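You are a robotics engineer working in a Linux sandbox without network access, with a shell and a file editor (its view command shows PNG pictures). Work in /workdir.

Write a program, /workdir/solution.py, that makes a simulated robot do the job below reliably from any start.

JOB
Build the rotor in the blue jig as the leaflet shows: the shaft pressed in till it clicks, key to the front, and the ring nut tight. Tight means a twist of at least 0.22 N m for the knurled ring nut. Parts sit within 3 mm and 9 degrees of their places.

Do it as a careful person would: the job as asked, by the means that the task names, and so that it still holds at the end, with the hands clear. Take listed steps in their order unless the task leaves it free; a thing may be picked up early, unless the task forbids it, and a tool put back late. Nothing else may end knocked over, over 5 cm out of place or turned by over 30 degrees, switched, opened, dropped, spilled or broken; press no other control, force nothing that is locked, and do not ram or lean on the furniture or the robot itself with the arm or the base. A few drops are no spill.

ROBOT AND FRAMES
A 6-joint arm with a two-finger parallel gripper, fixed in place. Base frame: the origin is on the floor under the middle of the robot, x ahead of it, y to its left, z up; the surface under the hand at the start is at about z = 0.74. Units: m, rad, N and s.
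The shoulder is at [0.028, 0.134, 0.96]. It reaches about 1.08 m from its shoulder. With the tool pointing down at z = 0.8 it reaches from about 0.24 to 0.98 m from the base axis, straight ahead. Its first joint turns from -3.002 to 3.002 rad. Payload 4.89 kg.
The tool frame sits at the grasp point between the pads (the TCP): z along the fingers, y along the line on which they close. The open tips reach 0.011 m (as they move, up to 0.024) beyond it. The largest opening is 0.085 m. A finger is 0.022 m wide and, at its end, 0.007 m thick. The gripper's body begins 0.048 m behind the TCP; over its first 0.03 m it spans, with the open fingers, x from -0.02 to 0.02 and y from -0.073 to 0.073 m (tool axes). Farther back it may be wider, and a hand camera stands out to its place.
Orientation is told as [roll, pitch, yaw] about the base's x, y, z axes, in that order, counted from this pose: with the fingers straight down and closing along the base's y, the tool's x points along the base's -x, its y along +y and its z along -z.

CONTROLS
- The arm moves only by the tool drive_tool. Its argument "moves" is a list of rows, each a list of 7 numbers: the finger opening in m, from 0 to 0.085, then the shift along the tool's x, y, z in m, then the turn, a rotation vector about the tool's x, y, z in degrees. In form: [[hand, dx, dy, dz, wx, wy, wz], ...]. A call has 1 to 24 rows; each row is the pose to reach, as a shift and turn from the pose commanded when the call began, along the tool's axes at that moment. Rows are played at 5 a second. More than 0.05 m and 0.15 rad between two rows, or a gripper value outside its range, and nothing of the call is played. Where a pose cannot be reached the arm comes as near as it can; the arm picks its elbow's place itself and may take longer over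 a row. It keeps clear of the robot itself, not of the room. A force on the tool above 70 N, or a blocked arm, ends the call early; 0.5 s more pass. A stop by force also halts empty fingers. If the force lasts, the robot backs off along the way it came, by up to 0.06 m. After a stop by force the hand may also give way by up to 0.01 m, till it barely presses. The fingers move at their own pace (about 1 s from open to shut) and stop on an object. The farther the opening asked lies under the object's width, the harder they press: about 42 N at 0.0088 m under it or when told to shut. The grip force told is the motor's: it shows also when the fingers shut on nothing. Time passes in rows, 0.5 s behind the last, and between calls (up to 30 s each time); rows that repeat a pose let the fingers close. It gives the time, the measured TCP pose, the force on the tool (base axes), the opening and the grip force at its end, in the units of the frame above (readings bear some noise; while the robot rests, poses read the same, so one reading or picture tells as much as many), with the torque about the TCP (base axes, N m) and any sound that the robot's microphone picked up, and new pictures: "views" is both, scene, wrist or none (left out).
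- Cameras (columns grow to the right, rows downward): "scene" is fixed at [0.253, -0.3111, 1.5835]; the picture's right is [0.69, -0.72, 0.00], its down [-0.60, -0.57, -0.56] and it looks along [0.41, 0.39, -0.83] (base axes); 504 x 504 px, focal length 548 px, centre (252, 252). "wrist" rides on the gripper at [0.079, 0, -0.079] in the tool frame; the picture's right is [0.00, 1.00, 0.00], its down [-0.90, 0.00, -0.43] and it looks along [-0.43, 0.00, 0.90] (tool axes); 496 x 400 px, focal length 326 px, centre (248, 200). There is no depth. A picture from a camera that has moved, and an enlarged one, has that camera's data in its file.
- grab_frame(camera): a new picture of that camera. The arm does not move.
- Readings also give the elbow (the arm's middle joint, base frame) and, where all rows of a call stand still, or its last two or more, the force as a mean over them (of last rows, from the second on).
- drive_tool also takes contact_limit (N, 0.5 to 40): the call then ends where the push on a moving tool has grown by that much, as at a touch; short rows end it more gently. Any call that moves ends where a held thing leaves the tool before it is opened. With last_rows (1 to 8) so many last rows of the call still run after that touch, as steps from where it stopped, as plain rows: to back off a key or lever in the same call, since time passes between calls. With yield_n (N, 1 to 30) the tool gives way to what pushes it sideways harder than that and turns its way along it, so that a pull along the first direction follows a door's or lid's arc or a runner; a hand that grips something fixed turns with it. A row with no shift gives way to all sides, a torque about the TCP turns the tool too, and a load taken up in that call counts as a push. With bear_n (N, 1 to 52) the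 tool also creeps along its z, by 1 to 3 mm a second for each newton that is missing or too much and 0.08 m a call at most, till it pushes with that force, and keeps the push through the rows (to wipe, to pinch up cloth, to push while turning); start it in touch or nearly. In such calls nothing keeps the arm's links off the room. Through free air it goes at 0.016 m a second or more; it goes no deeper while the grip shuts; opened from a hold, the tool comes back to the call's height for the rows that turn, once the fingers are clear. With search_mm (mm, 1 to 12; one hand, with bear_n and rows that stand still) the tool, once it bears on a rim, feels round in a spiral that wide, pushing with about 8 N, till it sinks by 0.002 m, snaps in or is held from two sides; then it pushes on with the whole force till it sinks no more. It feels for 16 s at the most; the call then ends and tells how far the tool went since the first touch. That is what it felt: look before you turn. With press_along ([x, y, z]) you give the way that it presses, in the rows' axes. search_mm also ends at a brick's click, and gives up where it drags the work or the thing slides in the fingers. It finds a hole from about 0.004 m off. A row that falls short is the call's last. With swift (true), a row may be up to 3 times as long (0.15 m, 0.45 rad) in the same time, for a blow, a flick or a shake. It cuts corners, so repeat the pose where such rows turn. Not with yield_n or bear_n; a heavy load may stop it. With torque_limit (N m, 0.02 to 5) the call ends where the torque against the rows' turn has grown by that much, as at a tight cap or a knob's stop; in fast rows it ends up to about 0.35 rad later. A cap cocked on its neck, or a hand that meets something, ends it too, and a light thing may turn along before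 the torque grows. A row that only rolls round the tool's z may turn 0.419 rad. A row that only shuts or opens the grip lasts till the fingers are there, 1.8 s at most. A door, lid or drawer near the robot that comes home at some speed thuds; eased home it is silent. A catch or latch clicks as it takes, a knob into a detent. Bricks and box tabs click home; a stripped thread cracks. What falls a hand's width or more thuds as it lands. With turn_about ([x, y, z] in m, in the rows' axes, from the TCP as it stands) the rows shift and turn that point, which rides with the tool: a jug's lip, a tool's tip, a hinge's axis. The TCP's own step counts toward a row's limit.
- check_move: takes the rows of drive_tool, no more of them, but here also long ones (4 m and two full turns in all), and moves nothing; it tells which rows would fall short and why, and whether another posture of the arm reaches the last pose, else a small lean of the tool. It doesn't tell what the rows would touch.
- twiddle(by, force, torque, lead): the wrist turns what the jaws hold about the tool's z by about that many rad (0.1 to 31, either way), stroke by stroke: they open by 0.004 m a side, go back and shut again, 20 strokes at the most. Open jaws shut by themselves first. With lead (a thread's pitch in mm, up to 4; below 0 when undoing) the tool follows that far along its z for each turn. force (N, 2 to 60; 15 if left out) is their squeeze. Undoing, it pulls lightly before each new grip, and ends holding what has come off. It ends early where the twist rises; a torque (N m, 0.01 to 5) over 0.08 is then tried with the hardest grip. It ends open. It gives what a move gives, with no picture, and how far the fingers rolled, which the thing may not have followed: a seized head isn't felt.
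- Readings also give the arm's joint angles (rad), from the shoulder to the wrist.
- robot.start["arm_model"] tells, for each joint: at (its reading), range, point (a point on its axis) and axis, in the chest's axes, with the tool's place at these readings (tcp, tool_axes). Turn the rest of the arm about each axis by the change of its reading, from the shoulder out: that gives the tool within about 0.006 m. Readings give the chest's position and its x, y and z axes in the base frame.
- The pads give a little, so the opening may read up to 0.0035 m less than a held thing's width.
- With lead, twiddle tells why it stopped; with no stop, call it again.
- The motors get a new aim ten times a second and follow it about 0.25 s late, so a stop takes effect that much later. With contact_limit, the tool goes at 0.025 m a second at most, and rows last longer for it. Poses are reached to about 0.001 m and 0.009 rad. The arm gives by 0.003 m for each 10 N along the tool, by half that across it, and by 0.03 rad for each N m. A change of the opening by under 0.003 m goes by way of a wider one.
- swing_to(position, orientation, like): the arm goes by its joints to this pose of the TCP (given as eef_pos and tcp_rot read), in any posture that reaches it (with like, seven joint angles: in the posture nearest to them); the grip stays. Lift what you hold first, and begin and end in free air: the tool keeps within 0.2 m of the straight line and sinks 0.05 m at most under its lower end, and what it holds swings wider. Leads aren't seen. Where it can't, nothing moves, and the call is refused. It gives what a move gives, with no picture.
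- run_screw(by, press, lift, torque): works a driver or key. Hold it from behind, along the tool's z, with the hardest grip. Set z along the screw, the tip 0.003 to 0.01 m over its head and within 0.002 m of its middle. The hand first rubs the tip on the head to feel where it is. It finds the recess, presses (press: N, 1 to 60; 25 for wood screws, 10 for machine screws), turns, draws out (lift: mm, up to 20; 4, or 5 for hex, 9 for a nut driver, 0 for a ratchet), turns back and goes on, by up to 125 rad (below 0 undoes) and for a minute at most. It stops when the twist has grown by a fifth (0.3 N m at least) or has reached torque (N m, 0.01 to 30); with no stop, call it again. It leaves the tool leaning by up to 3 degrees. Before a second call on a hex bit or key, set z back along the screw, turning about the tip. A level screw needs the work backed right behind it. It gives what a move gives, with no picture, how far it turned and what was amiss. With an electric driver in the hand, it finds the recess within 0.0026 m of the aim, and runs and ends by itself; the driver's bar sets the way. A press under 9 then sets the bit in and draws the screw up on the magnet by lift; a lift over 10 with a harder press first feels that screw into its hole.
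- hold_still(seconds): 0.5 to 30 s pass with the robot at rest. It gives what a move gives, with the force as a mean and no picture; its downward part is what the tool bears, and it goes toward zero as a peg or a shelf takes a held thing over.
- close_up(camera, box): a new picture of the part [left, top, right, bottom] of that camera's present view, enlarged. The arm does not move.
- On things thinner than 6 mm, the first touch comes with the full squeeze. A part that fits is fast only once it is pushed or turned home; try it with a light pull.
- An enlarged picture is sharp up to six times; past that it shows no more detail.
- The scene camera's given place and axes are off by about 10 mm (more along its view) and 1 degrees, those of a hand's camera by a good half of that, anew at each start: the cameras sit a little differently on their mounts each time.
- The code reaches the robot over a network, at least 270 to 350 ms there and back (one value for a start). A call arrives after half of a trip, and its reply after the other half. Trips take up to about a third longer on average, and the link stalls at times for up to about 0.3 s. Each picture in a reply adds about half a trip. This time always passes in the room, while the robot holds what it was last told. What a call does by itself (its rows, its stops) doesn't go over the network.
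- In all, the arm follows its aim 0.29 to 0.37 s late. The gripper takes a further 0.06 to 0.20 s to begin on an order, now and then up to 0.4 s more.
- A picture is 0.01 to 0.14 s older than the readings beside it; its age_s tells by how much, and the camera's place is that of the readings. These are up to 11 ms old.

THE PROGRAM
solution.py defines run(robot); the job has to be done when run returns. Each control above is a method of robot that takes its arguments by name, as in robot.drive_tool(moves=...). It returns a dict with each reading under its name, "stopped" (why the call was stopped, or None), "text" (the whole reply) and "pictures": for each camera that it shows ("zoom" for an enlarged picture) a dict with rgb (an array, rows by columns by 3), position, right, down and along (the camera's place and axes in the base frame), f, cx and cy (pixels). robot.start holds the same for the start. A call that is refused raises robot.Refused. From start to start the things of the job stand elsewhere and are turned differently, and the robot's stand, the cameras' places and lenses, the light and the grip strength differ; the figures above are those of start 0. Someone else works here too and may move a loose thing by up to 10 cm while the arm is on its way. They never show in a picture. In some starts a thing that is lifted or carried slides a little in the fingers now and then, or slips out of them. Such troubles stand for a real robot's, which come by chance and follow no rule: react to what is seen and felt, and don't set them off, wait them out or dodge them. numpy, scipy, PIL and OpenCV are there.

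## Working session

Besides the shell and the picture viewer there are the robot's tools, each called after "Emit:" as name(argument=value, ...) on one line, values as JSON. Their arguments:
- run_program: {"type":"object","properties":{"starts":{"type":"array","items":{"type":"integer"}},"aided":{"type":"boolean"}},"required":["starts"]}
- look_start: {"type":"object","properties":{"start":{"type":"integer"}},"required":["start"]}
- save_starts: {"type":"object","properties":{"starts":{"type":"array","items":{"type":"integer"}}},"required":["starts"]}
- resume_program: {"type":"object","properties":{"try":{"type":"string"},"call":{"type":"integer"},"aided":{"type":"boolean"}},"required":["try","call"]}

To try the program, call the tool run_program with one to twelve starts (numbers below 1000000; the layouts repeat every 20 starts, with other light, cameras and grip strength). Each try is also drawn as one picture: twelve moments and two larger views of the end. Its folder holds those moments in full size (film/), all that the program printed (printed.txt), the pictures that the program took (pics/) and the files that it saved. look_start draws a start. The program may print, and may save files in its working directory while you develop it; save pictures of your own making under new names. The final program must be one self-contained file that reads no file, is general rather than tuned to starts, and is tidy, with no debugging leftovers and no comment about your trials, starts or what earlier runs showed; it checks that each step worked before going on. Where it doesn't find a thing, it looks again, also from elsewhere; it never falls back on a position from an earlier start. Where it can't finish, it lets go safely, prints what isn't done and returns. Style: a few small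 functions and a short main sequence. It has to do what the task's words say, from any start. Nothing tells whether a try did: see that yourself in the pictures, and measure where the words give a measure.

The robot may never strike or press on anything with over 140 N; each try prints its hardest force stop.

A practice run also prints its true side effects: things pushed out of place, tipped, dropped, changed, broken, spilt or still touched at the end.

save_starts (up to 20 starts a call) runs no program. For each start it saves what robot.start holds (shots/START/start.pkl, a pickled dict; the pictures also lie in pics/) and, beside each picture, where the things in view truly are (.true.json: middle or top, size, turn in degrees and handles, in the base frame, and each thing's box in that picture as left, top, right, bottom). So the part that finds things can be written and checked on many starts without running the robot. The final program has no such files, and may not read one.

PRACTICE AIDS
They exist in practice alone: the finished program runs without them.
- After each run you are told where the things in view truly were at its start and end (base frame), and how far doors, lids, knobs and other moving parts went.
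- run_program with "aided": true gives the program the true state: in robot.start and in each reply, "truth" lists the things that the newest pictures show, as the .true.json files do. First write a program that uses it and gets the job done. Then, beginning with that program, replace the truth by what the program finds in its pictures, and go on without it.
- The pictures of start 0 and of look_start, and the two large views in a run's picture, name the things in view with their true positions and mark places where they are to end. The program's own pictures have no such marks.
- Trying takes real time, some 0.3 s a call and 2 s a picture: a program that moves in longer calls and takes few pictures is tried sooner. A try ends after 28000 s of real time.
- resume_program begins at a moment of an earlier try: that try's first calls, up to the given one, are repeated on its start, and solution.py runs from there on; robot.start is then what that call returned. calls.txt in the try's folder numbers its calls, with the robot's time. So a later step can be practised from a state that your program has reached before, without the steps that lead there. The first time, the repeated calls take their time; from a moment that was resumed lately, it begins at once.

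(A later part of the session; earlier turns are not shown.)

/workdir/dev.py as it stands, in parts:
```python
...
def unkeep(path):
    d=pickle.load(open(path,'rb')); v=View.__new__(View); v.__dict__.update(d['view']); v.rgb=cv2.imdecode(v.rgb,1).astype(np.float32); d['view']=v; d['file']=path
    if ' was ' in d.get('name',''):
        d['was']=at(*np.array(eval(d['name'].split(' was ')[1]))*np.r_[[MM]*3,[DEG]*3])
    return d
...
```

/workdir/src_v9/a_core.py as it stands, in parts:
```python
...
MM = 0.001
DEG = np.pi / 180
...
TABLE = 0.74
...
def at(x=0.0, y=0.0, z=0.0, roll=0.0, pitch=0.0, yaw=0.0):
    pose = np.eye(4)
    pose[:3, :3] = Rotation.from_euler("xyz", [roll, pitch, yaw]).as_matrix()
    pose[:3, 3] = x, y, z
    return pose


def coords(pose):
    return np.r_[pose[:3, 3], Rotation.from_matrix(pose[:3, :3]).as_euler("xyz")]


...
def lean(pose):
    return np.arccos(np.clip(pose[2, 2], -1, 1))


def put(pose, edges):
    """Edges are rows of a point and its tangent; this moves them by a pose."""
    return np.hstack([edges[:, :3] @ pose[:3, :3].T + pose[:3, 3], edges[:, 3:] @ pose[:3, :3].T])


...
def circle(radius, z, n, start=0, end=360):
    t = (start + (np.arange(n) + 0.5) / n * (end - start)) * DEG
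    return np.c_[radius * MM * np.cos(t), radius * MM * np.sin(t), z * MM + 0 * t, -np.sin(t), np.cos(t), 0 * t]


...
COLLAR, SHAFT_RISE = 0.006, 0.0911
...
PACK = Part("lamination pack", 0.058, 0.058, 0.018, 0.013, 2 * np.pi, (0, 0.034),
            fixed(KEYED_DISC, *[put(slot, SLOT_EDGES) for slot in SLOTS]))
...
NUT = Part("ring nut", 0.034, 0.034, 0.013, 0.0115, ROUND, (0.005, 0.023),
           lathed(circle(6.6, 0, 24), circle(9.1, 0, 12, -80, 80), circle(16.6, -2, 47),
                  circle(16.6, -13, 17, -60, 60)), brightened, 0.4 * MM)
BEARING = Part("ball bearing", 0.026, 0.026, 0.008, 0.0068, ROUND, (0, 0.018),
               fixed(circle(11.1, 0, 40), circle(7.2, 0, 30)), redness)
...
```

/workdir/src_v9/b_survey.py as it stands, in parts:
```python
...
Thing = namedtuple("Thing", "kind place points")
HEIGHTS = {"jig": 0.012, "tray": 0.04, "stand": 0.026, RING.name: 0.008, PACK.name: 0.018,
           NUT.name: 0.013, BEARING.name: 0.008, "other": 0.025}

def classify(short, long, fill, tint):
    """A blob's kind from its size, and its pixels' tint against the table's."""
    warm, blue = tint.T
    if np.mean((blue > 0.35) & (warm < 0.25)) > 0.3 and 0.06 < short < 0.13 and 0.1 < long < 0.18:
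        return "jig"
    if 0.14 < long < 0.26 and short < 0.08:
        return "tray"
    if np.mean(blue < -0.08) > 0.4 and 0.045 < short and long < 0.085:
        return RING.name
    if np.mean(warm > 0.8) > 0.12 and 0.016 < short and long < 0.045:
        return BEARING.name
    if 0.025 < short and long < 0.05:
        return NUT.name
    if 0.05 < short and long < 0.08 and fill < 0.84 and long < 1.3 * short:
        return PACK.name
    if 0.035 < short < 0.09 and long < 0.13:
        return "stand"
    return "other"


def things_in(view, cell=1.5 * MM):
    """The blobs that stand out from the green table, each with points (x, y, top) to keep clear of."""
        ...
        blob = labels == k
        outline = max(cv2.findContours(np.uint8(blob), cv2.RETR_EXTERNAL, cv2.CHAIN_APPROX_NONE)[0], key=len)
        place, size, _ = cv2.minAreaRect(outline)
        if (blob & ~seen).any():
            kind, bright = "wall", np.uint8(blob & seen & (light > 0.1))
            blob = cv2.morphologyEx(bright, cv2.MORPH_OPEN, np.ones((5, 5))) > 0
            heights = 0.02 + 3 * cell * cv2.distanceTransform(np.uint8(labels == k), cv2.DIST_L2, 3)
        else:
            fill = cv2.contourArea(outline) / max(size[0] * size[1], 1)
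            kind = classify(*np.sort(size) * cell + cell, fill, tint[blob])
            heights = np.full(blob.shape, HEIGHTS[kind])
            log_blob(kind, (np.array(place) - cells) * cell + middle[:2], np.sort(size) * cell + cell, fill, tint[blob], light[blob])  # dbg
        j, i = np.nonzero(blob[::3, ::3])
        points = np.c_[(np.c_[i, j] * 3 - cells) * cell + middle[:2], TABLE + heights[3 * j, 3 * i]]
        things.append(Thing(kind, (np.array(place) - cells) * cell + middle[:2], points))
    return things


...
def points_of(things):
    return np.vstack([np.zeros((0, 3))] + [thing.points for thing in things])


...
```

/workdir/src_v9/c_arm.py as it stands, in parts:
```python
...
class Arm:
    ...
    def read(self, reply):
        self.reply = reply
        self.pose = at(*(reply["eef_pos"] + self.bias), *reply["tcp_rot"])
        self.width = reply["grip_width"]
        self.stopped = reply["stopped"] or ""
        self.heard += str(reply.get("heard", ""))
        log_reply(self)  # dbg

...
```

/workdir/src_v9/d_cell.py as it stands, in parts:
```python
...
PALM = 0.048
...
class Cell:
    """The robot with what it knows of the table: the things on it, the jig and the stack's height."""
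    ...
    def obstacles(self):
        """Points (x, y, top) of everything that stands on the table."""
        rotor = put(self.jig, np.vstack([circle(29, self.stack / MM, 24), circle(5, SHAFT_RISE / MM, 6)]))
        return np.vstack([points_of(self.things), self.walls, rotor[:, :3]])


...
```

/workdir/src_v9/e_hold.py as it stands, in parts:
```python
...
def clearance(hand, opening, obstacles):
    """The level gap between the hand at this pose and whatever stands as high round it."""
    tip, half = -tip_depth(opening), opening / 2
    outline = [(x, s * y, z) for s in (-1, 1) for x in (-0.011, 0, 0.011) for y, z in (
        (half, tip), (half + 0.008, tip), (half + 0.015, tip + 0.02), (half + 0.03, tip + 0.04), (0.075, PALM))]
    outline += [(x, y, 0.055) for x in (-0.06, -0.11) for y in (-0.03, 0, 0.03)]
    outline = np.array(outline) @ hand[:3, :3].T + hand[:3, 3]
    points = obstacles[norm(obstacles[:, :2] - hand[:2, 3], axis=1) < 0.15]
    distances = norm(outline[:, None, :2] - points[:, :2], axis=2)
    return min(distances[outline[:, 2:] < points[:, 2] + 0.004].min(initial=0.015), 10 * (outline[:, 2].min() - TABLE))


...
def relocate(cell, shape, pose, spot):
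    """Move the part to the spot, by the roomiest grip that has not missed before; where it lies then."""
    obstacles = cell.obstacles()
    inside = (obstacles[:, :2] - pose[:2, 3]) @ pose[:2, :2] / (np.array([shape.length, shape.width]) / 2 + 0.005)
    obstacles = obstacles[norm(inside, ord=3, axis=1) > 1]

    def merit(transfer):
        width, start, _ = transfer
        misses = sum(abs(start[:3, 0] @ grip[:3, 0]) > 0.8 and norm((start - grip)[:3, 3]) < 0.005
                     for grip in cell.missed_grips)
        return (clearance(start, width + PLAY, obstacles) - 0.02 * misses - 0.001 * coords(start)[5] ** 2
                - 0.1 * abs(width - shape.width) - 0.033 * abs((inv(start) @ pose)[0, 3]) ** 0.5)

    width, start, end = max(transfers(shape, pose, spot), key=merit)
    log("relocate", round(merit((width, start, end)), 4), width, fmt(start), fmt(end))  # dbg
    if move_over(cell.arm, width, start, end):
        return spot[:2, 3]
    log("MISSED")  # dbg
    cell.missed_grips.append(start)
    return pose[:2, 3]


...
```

View /workdir/v/slots_final.png

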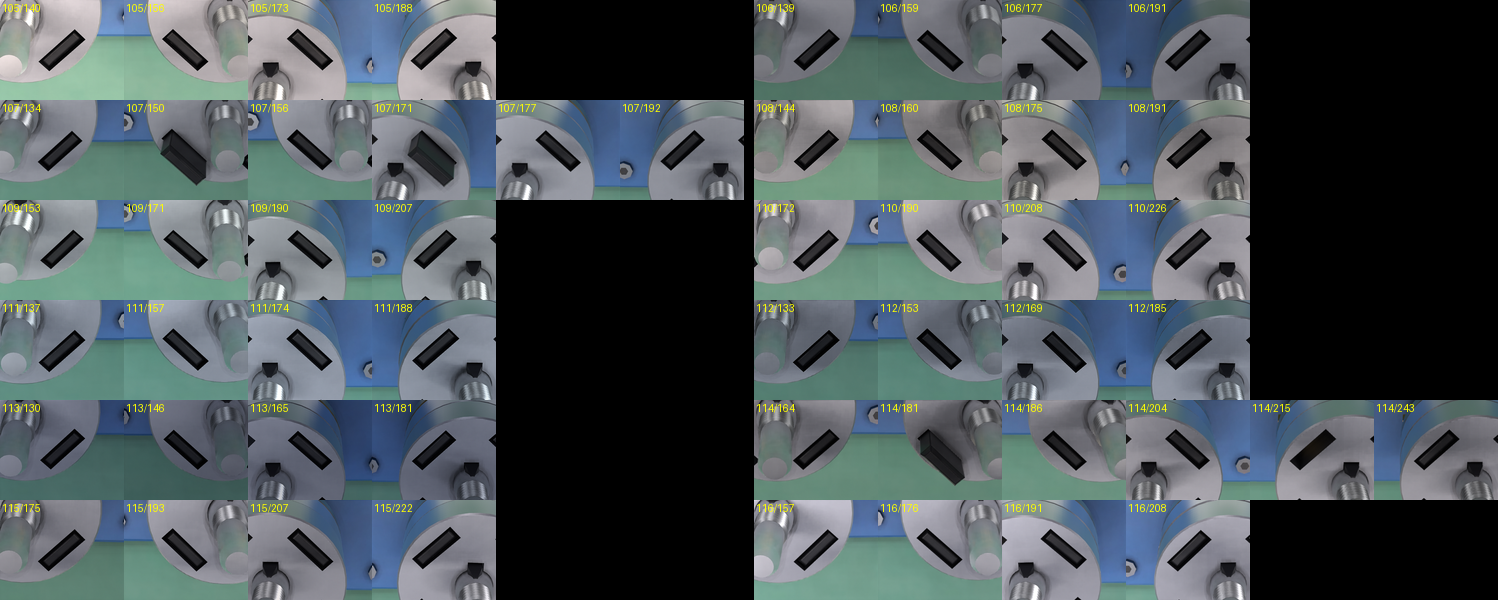

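View /workdir/runs/039_start114/film.png

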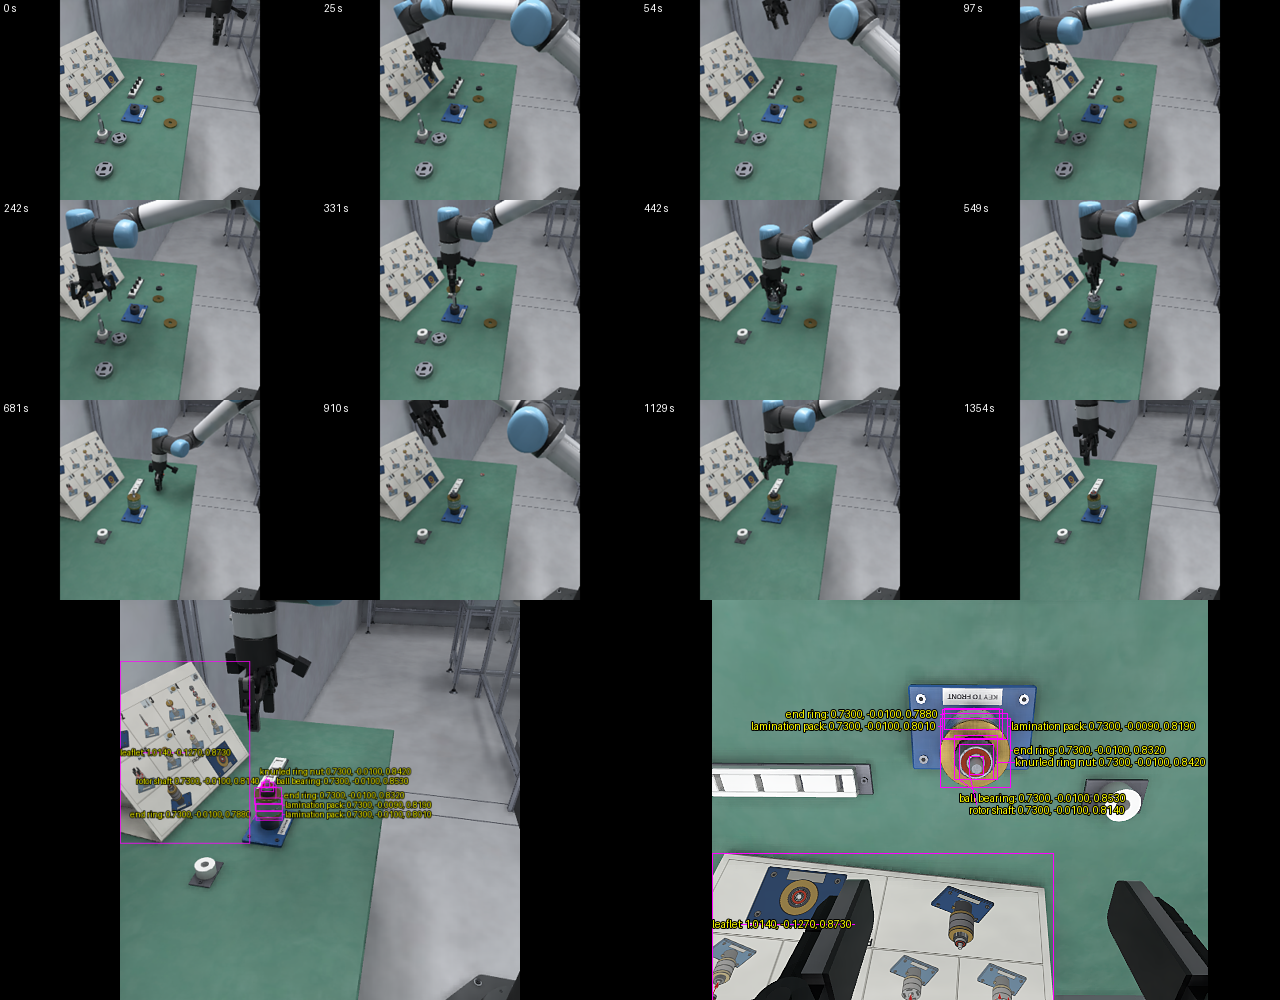

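```bash
cd /workdir && cat > t94.py <<'EOF'
import glob, sys
from PIL import Image, ImageDraw
s,lo,hi,out=sys.argv[1],int(sys.argv[2]),int(sys.argv[3]),sys.argv[4]
fs=[f for f in sorted(glob.glob(f'runs/039_start{s}/pics/*.png')) if lo<=int(f.split('/')[-1][:3])<=hi]
W,H,C=150,121,10
sheet=Image.new('RGB',(W*C,H*((len(fs)+C-1)//C)))
for k,f in enumerate(fs):
    p=(k%C*W,k//C*H)
    sheet.paste(Image.open(f).convert('RGB').resize((W,H),Image.LANCZOS),p)
    ImageDraw.Draw(sheet).text((p[0]+2,p[1]+2),f.split('/')[-1][:3],fill=(255,255,0))
sheet.save(out); print(len(fs))
EOF
python3 t94.py 114 20 600 v/p114.png; python3 t94.py 110 20 600 v/p110.png; python3 t94.py 115 20 600 v/p115.png; python3 t94.py 109 20 600 v/p109.png
```

```text
120
75
76
78
```

View /workdir/v/p114.png

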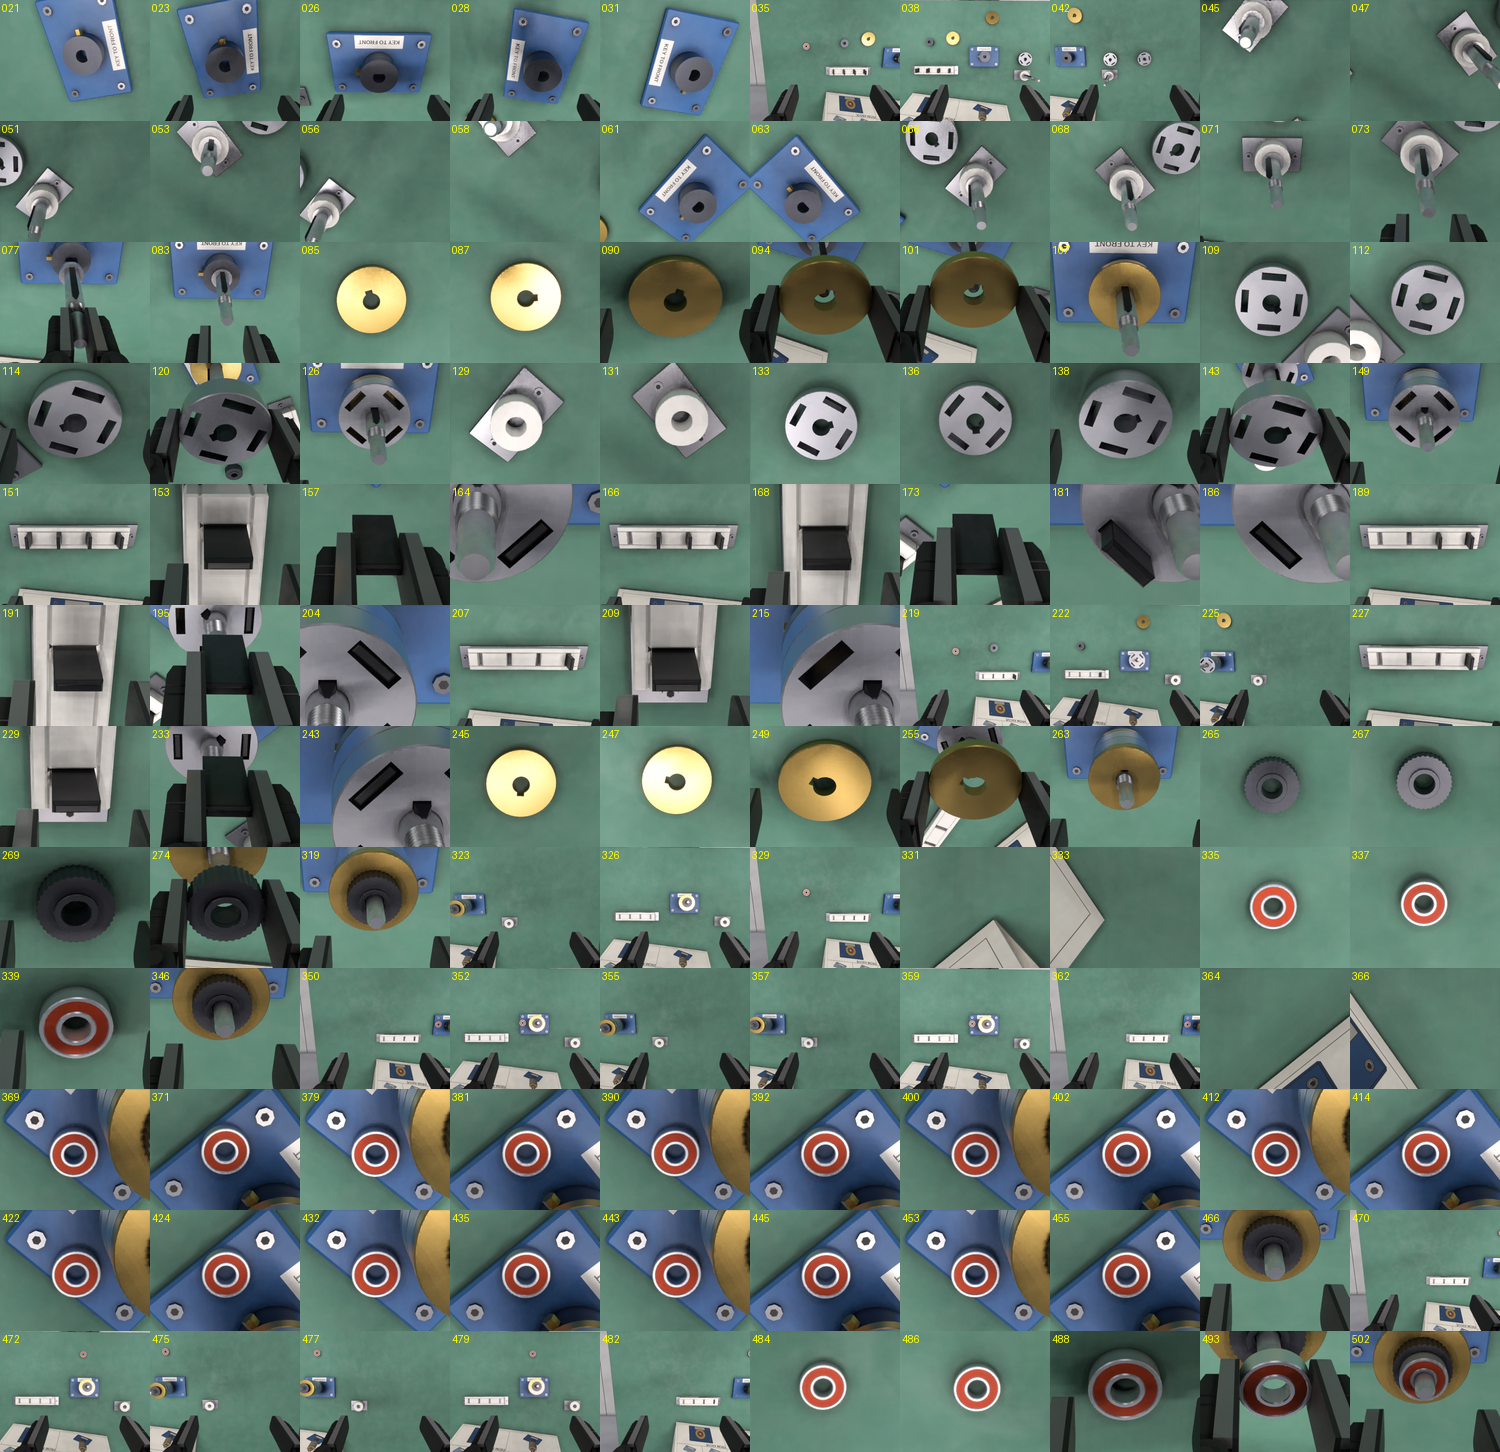

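View /workdir/v/p110.png

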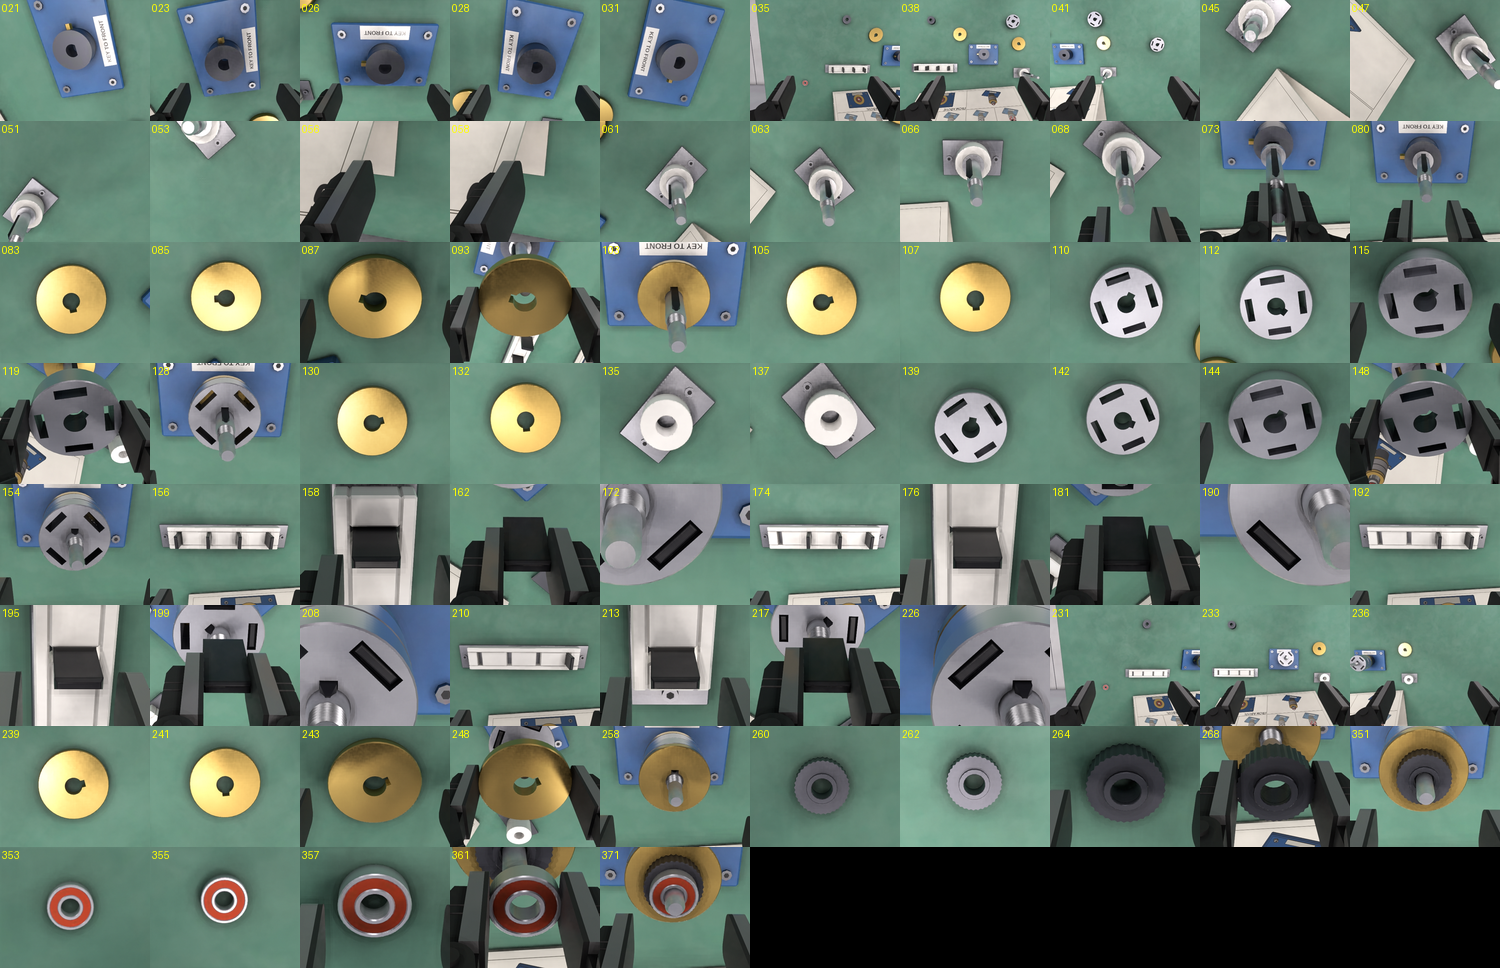

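View /workdir/v/p115.png

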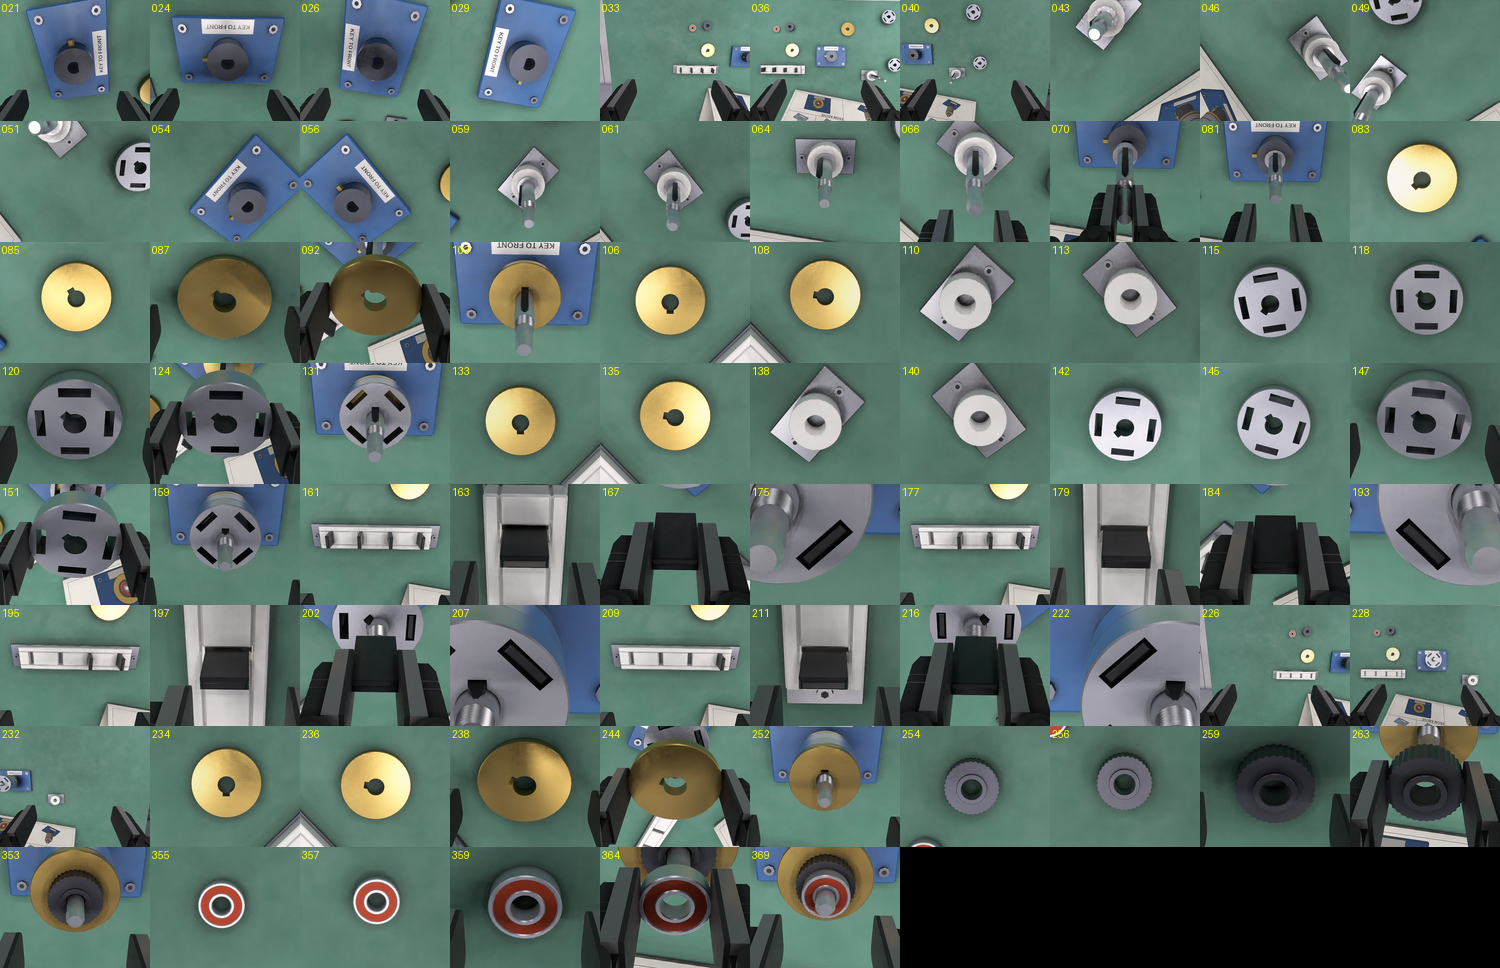

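View /workdir/v/p109.png

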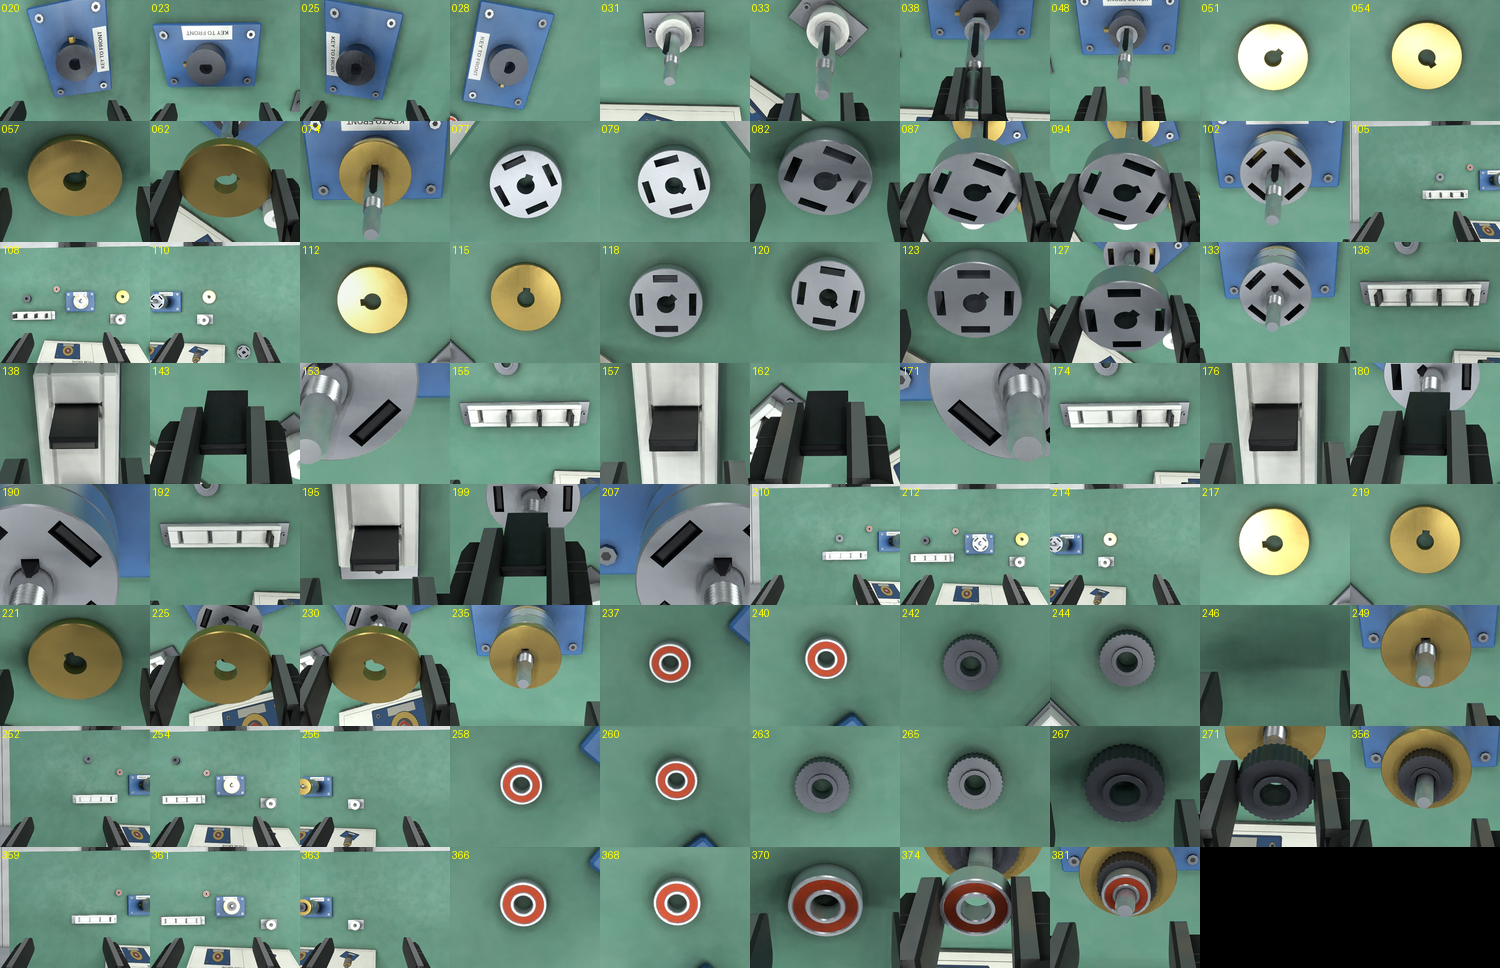

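```bash
cd /workdir && cat dev.py | head -40; for d in runs/03[1568]_start*; do python3 - $d <<'EOF'
import sys,re
t=open(sys.argv[1]+'/log.txt').read()
th=re.findall(r'^things (\d+) (.*)$',t,re.M)
k=[x for x in th if x[0]=='3']
if k:
    L=eval(k[0][1]); 
    if 'stand' not in [a for a,b in L]: print(sys.argv[1],L)
EOF
done
```

```text
import json,glob,pickle,sys,time
from PIL import Image
exec(''.join(open(f).read() for f in sorted(glob.glob('/workdir/src/*.py'))))
np.set_printoptions(precision=3,suppress=True,linewidth=160)
def pic(path):
    d=json.load(open(path[:-4]+'.json')); d['rgb']=np.array(Image.open(path).convert('RGB')); return d
def draw(v,E,k=1):
    im=cv2.resize(v.rgb.clip(0,255).astype(np.uint8),None,fx=k,fy=k,interpolation=cv2.INTER_CUBIC)
    for u in v.project(E[:,:3]): cv2.circle(im,tuple(np.round(((u+.5)*k-.5)*8).astype(int).tolist()),8,(255,0,0),-1,cv2.LINE_AA,3)
    return im
def show(ims,cols,out='v/a.png',scale=1):
    if scale!=1: ims=[cv2.resize(np.clip(i,0,255).astype(np.uint8),None,fx=scale,fy=scale,interpolation=cv2.INTER_AREA) for i in ims]
    h=max(i.shape[0] for i in ims);w=max(i.shape[1] for i in ims);rows=(len(ims)+cols-1)//cols
    M=np.zeros((h*rows,w*cols,3),np.uint8)
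    for k,i in enumerate(ims): M[(k//cols)*h:(k//cols)*h+i.shape[0],(k%cols)*w:(k%cols)*w+i.shape[1]]=np.clip(i,0,255)
    cv2.imwrite(out,M[...,::-1])
def unkeep(path):
    d=pickle.load(open(path,'rb')); v=View.__new__(View); v.__dict__.update(d['view']); v.rgb=cv2.imdecode(v.rgb,1).astype(np.float32); d['view']=v; d['file']=path
    if ' was ' in d.get('name',''):
        d['was']=at(*np.array(eval(d['name'].split(' was ')[1]))*np.r_[[MM]*3,[DEG]*3])
    return d
def load_run(run,key=''):
    out=[unkeep(f) for f in sorted(glob.glob(f'/workdir/runs/{run}/fit*.pkl'))]
    return [d for d in out if d['name'].startswith(key)]
runs/036_start101 [('end ring', [551, -45]), ('ring nut', [524, -269]), ('ball bearing', [591, -404]), ('lamination pack', [661, 232]), ('end ring', [647, -226]), ('jig', [682, -58]), ('tray', [744, -272])]
runs/036_start95 [('jig', [731, 41]), ('lamination pack', [558, 284]), ('ball bearing', [616, -196]), ('lamination pack', [706, -125]), ('lamination pack', [767, 315]), ('lamination pack', [614, 114]), ('ring nut', [607, -136]), ('lamination pack', [818, 213]), ('tray', [791, -171]), ('other', [863, 194]), ('other', [827, 258]), ('other', [837, 286])]
runs/036_start96 [('jig', [681, 43]), ('lamination pack', [589, 321]), ('tray', [741, -174]), ('ring nut', [609, -179]), ('lamination pack', [525, 196]), ('lamination pack', [612, -98]), ('lamination pack', [766, 214]), ('end ring', [547, 66]), ('other', [805, 181]), ('ball bearing', [501, -166]), ('other', [777, 274])]
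runs/038_start30 [('jig', [732, 91]), ('tray', [791, -124]), ('lamination pack', [684, 245]), ('end ring', [644, -11]), ('lamination pack', [690, 473]), ('lamination pack', [591, 213]), ('ring nut', [585, -137]), ('ball bearing', [859, -315]), ('lamination pack', [822, 262]), ('other', [842, 324])]
runs/038_start34 [('jig', [733, -8]), ('ring nut', [669, -246]), ('ring nut', [683, -408]), ('lamination pack', [740, 316]), ('lamination pack', [743, 167]), ('end ring', [653, -145]), ('tray', [792, -225]), ('lamination pack', [818, 163]), ('end ring', [563, 26]), ('other', [858, 135]), ('other', [831, 227])]
```

```bash
cd /workdir && cat > t95.py <<'EOF'
from dev import *
import re
rows=[]
cur={}
def log_blob(kind, place, size, fill, tint, light): cur['b'].append((kind,place,size,fill,tint,light))
import dev; dev.log_blob=log_blob
for d in sorted(glob.glob('runs/03[1568]_start*')+glob.glob('runs/02[34]_start*')):
    t=open(d+'/log.txt').read()
    m=re.search(r'^mount .* jig (\[.*?\])',t,re.M)
    if not m: continue
    jig=np.array(eval(m.group(1)))[:2]/1000
    allb=[]
    for k in range(3):
        f=f'{d}/survey03_{k}.pkl'
        try: v=unkeep(f)['view']
        except Exception: continue
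        cur['b']=[]; dev.things_in(v)
        allb+=[(norm(b[1]-v.eye[:2]),)+b for b in cur['b']]
    st=[b for b in allb if norm(b[2]-jig-(0.085,0.172))<0.025]
    st=sorted(st,key=lambda b:b[0])[:1]
    for b in allb:
        isst=any(b is s for s in st)
        if isst or (b[1] in(PACK.name,) and norm(b[2]-jig-(0.085,0.172))>0.04):
            rows.append((d.split('/')[1],isst,b[1],*(b[3]*1000),b[4],np.median(b[5][:,0]),np.median(b[5][:,1]),*np.percentile(b[6],[10,50,90])))
    if not st: print(d,'no stand blob')
pickle.dump(rows,open('stand_rows.pkl','wb'))
for r in rows:
    if r[1]: print(r[0],r[2],np.array(r[3:]).round(2))
P=np.array([r[3:] for r in rows if not r[1]]); print(len(P)); print(np.percentile(P,[0,2,10,50,90,98,100],axis=0).round(2))
EOF
python3 t95.py 2>&1 | tail -90 | cut -c1-130
```

```text
runs/023_start46 no stand blob
runs/036_start101 no stand blob
023_start44 stand [46.5  72.    0.94  0.31  0.14 -0.27  0.21  0.54]
023_start47 lamination pack [57.   70.5   0.79  0.31  0.14 -0.3   0.09  0.4 ]
023_start48 stand [52.5  72.    0.85  0.32  0.12 -0.21  0.18  0.45]
023_start49 stand [46.5  72.    0.93  0.29  0.12 -0.18  0.3   0.5 ]
023_start50 stand [48.   79.5   0.86  0.32  0.12 -0.22  0.12  0.46]
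023_start51 stand [45.   78.    0.85  0.32  0.09 -0.29  0.21  0.52]
023_start52 stand [46.5  72.    0.94  0.32  0.13 -0.2   0.25  0.54]
023_start53 stand [49.5  70.5   0.87  0.31  0.13 -0.22  0.23  0.46]
023_start54 stand [48.   70.5   0.91  0.32  0.13 -0.16  0.24  0.44]
023_start55 stand [48.   70.5   0.92  0.32  0.13 -0.23  0.17  0.43]
023_start56 stand [46.5  70.5   0.95  0.32  0.13 -0.24  0.24  0.48]
024_start57 stand [46.5  72.    0.97  0.32  0.12 -0.16  0.32  0.55]
024_start58 stand [45.   72.    0.91  0.28  0.14 -0.4   0.16  0.51]
024_start59 stand [45.   81.    0.88  0.33  0.1  -0.28  0.29  0.57]
024_start60 stand [51.   72.    0.84  0.33  0.14 -0.2   0.23  0.46]
024_start61 lamination pack [60.   72.    0.76  0.31  0.14 -0.17  0.15  0.43]
024_start62 stand [48.   72.    0.89  0.32  0.12 -0.35  0.17  0.46]
024_start63 stand [46.5  70.5   0.94  0.32  0.13 -0.23  0.22  0.51]
024_start64 stand [46.5  72.    0.92  0.32  0.14 -0.24  0.25  0.55]
024_start65 stand [48.   78.    0.83  0.31  0.09 -0.12  0.28  0.45]
024_start70 stand [51.   72.    0.85  0.32  0.13 -0.19  0.16  0.45]
024_start74 stand [49.5  72.    0.93  0.32  0.14 -0.23  0.15  0.45]
024_start75 stand [55.5  70.5   0.85  0.32  0.13 -0.21  0.08  0.4 ]
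031_start66 stand [46.5  75.    0.84  0.32  0.13 -0.28  0.26  0.58]
031_start67 stand [49.5  72.    0.9   0.32  0.12 -0.21  0.23  0.49]
031_start68 stand [48.   72.    0.91  0.32  0.1  -0.29  0.13  0.46]
031_start69 stand [54.   75.    0.78  0.31  0.13 -0.2   0.19  0.56]
031_start71 stand [52.5  72.    0.85  0.32  0.12 -0.26  0.19  0.5 ]
031_start72 stand [48.   72.    0.87  0.33  0.12 -0.3   0.21  0.56]
031_start73 stand [46.5  70.5   0.91  0.31  0.12 -0.35  0.22  0.49]
031_start76 stand [48.   72.    0.91  0.32  0.13 -0.31  0.07  0.42]
031_start77 stand [48.   72.    0.93  0.32  0.13 -0.21  0.26  0.45]
031_start78 stand [48.   72.    0.9   0.32  0.08 -0.18  0.25  0.32]
031_start79 stand [51.   70.5   0.86  0.32  0.11 -0.18  0.24  0.53]
031_start80 stand [54.   70.5   0.84  0.3   0.11 -0.32 -0.1   0.38]
035_start81 stand [54.   70.5   0.82  0.31  0.12 -0.17  0.15  0.4 ]
035_start82 stand [51.   70.5   0.86  0.32  0.11 -0.23  0.26  0.5 ]
035_start83 stand [51.   72.    0.88  0.32  0.13 -0.27  0.09  0.42]
035_start84 stand [46.5  73.5   0.9   0.32  0.12 -0.21  0.24  0.58]
035_start85 stand [54.   73.5   0.8   0.32  0.12 -0.26  0.2   0.54]
035_start86 stand [48.   72.    0.88  0.32  0.09 -0.25  0.24  0.49]
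035_start87 stand [48.   72.    0.92  0.32  0.12 -0.34  0.18  0.49]
035_start88 stand [51.   70.5   0.85  0.32  0.13 -0.31  0.18  0.5 ]
035_start89 stand [46.5  72.    0.9   0.32  0.08 -0.19  0.28  0.39]
035_start90 stand [52.5  72.    0.81  0.32  0.13 -0.16  0.07  0.46]
035_start91 stand [46.5  70.5   0.91  0.29  0.1  -0.21  0.27  0.41]
035_start92 stand [45.   72.    0.9   0.29  0.13 -0.18  0.21  0.46]
036_start100 stand [49.5  72.    0.89  0.33  0.12 -0.35  0.09  0.48]
036_start102 stand [46.5  72.    0.94  0.32  0.13 -0.23  0.25  0.54]
036_start103 stand [49.5  70.5   0.89  0.31  0.13 -0.33  0.1   0.45]
036_start104 stand [48.   70.5   0.88  0.31  0.13 -0.51  0.05  0.47]
036_start93 stand [54.   72.    0.85  0.33  0.13 -0.13  0.16  0.46]
036_start94 stand [52.5  70.5   0.88  0.32  0.14 -0.2   0.15  0.46]
036_start95 lamination pack [60.   70.5   0.78  0.31  0.12 -0.25  0.02  0.4 ]
036_start96 lamination pack [55.5  70.5   0.81  0.28  0.13 -0.07  0.23  0.46]
036_start97 stand [46.5  72.    0.92  0.3   0.11 -0.24  0.24  0.45]
036_start98 stand [48.   70.5   0.9   0.32  0.12 -0.25  0.22  0.49]
036_start99 stand [45.   70.5   0.93  0.31  0.12 -0.31  0.19  0.54]
038_start19 stand [54.   75.    0.8   0.31  0.11 -0.27  0.18  0.51]
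038_start30 lamination pack [64.5  69.    0.7   0.31  0.12 -0.28  0.02  0.44]
038_start34 lamination pack [60.   70.5   0.79  0.33  0.13 -0.16  0.07  0.45]
038_start38 stand [49.5  72.    0.88  0.32  0.12 -0.2   0.23  0.52]
038_start67 stand [49.5  73.5   0.86  0.32  0.12 -0.23  0.22  0.49]
038_start80 stand [54.   69.    0.84  0.3   0.11 -0.34 -0.1   0.38]
038_start9 stand [49.5  70.5   0.9   0.32  0.13 -0.4   0.02  0.33]
038_start93 stand [54.   72.    0.85  0.33  0.13 -0.14  0.16  0.46]
220
[[58.5  58.5   0.77  0.26 -0.05 -1.79  0.07  0.11]
 [58.5  58.5   0.78  0.29 -0.03 -1.51  0.11  0.16]
 [58.5  59.84  0.78  0.3   0.08 -1.22  0.17  0.24]
 [60.   60.    0.79  0.31  0.16 -0.74  0.31  0.37]
 [60.   61.5   0.8   0.32  0.17 -0.28  0.46  0.49]
 [61.5  61.7   0.82  0.33  0.18 -0.14  0.57  0.58]
 [62.7  63.3   0.82  0.37  0.18 -0.09  0.65  0.66]]
```

```bash
cd /workdir && python3 - <<'EOF'
def sub(p,a,b):
    s=open(p).read(); assert s.count(a)==1,(p,a,s.count(a)); open(p,'w').write(s.replace(a,b))
sub('src/b_survey.py','if 0.05 < short and long < 0.08 and fill < 0.84 and long < 1.3 * short:','if 0.05 < short and long < 0.067:')
sub('src/b_survey.py','def classify(short, long, fill, tint):','def classify(short, long, tint):')
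sub('src/b_survey.py','''            fill = cv2.contourArea(outline) / max(size[0] * size[1], 1)
            kind = classify(*np.sort(size) * cell + cell, fill, tint[blob])''','''            kind = classify(*np.sort(size) * cell + cell, tint[blob])''')
sub('src/b_survey.py','np.sort(size) * cell + cell, fill, tint[blob], light[blob])  # dbg','np.sort(size) * cell + cell, 0, tint[blob], light[blob])  # dbg')
sub('src/b_survey.py','"jig": 0.012','"jig": 0.011')
sub('src/d_cell.py','''        rotor = put(self.jig, np.vstack([circle(29, self.stack / MM, 24), circle(5, SHAFT_RISE / MM, 6)]))
        return np.vstack([points_of(self.things), self.walls, rotor[:, :3]])''','''        rotor = [circle(r, self.stack / MM, 2 * r) for r in range(29, 5, -3)] + [circle(5, SHAFT_RISE / MM, 10)]
        return np.vstack([points_of(self.things), self.walls, put(self.jig, np.vstack(rotor))[:, :3]])''')
sub('src/e_hold.py','''    outline += [(x, y, 0.055) for x in (-0.06, -0.11) for y in (-0.03, 0, 0.03)]''','''    outline += [(x, y, PALM) for x in (-0.02, 0.02) for y in np.linspace(-0.04, 0.04, 9)]
    outline += [(x, y, 0.055) for x in (-0.06, -0.11) for y in (-0.03, 0, 0.03)]''')
sub('src/e_hold.py','''    obstacles = obstacles[norm(inside, ord=3, axis=1) > 1]''','''    foot = pose[2, 3] - shape.height - shape.length / 2 * np.sin(lean(pose))
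    obstacles = obstacles[(norm(inside, ord=3, axis=1) > 1) & (obstacles[:, 2] > foot + 0.003)]''')
EOF
cat harness/inject3.py | head -50; cat > t96.py <<'EOF'
from dev import *
import dev, types
class C: pass
c=Cell.__new__(Cell); c.jig=at(0.73,-0.01,0.778,yaw=np.pi); c.middle=c.jig[:2,3]; c.walls=np.zeros((0,3)); c.missed_grips=[]; c.arm=None
g=np.mgrid[-0.045:0.046:0.0045,-0.065:0.066:0.0045].reshape(2,-1).T+c.middle
c.things=[Thing('jig',c.middle,np.c_[g,np.full(len(g),TABLE+0.011)])]
def move_over(arm,width,start,end):
    print('   yaw %.0f'%np.degrees(coords(start)[5]),'tcp-axis %.1f'%(1000*norm(start[:2,3]-c.middle)),'x·toward %.2f'%(start[:2,0]@(c.middle-start[:2,3])/norm(start[:2,3]-c.middle)),end=';'); return False
dev.move_over=move_over
for part,stack in (BEARING,0.071),(NUT,0.058):
    c.stack=stack
    for d,a in (44,-90),(48,-90),(55,90),(48,120),(50,-50),(45,0),(45,180),(60,135):
        c.missed_grips=[]
        pose=at(*(c.middle+d*MM*np.array([np.cos(a*DEG),np.sin(a*DEG)])),TABLE+0.0104+part.height)
        print(part.name,d,a,end=': ')
        for _ in range(3): relocate(c,part,pose,at(0.58,0.1,TABLE,yaw=90*DEG))
        print()
EOF
python3 t96.py
```

```text
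import random
class Dropper:
    """Practice only: opens the fingers in mid-carry."""
    def __init__(self, robot):
        self.robot, self.armed, self.rng = robot, False, random.Random(int(abs(float(np.sum(robot.start["pictures"]["wrist"]["rgb"], dtype=np.int64)))))
    def __getattr__(self, name):
        return getattr(self.robot, name)
    def drive_tool(self, moves, **kw):
        if self.armed and len(moves) > 5 and moves[0][0] == 0 and "contact_limit" not in kw and moves[1][3] < -0.01:
            self.armed = False
            k = self.rng.randint(*ROWS(len(moves)))
            rows = [list(r) for r in moves[:k + 4]]
            for r in rows[k:]:
                r[0] = self.width + 0.012
            reply = dict(self.robot.drive_tool(moves=rows))
            reply["stopped"] = "the held thing left the tool (INJECTED at row %d of %d)" % (k, len(moves))
            return reply
        reply = self.robot.drive_tool(moves=moves, **kw)
        self.width = reply["grip_width"]
        return reply

ROWS = lambda n: (1, n - 1)
QUOTA = {p.name: 1 for p in (SHAFT, RING, PACK, MAGNET, NUT, BEARING)}
_pick, _run = pick, run
def pick(cell, part, pose, seat):
    held = _pick(cell, part, pose, seat)
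    if held is not None and QUOTA.get(part.name, 0) > 0:
        QUOTA[part.name] -= 1
        cell.arm.robot.armed = True
    return held
def run(robot):
    _run(Dropper(robot))
ball bearing 44 -90:    yaw -30 tcp-axis 44.0 x·toward -0.50;   yaw 30 tcp-axis 44.0 x·toward 0.50;   yaw 90 tcp-axis 51.0 x·toward 1.00;
ball bearing 48 -90:    yaw 90 tcp-axis 55.0 x·toward 1.00;   yaw 30 tcp-axis 48.0 x·toward 0.50;   yaw -30 tcp-axis 48.0 x·toward -0.50;
ball bearing 55 90:    yaw -90 tcp-axis 62.0 x·toward 1.00;   yaw -90 tcp-axis 55.0 x·toward 1.00;   yaw 0 tcp-axis 55.0 x·toward 0.00;
ball bearing 48 120:    yaw -60 tcp-axis 55.0 x·toward 1.00;   yaw -30 tcp-axis 48.0 x·toward 0.87;   yaw 10 tcp-axis 48.0 x·toward 0.34;
ball bearing 50 -50:    yaw -50 tcp-axis 50.0 x·toward -1.00;   yaw 0 tcp-axis 50.0 x·toward -0.64;   yaw 40 tcp-axis 50.0 x·toward 0.00;
ball bearing 45 0:    yaw 0 tcp-axis 45.0 x·toward -1.00;   yaw 40 tcp-axis 45.0 x·toward -0.77;   yaw -40 tcp-axis 45.0 x·toward -0.77;
ball bearing 45 180:    yaw 0 tcp-axis 52.0 x·toward 1.00;   yaw 0 tcp-axis 45.0 x·toward 1.00;   yaw 40 tcp-axis 45.0 x·toward 0.77;
ball bearing 60 135:    yaw -30 tcp-axis 66.8 x·toward 0.97;   yaw -40 tcp-axis 60.0 x·toward 1.00;   yaw -70 tcp-axis 66.4 x·toward 0.92;
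ring nut 44 -90:    yaw 90 tcp-axis 51.0 x·toward 1.00;   yaw 0 tcp-axis 44.0 x·toward 0.00;   yaw 90 tcp-axis 44.0 x·toward 1.00;
ring nut 48 -90:    yaw 90 tcp-axis 55.0 x·toward 1.00;   yaw -10 tcp-axis 48.0 x·toward -0.17;   yaw 90 tcp-axis 48.0 x·toward 1.00;
ring nut 55 90:    yaw -90 tcp-axis 62.0 x·toward 1.00;   yaw -90 tcp-axis 55.0 x·toward 1.00;   yaw 10 tcp-axis 55.0 x·toward -0.17;
ring nut 48 120:    yaw -60 tcp-axis 55.0 x·toward 1.00;   yaw -30 tcp-axis 48.0 x·toward 0.87;   yaw 20 tcp-axis 48.0 x·toward 0.17;
ring nut 50 -50:    yaw -50 tcp-axis 50.0 x·toward -1.00;   yaw 0 tcp-axis 50.0 x·toward -0.64;   yaw 40 tcp-axis 50.0 x·toward 0.00;
ring nut 45 0:    yaw 0 tcp-axis 45.0 x·toward -1.00;   yaw -50 tcp-axis 45.0 x·toward -0.64;   yaw 50 tcp-axis 45.0 x·toward -0.64;
ring nut 45 180:    yaw 0 tcp-axis 52.0 x·toward 1.00;   yaw 0 tcp-axis 45.0 x·toward 1.00;   yaw -50 tcp-axis 45.0 x·toward 0.64;
ring nut 60 135:    yaw -30 tcp-axis 66.8 x·toward 0.97;   yaw -40 tcp-axis 60.0 x·toward 1.00;   yaw -70 tcp-axis 66.4 x·toward 0.92;
```

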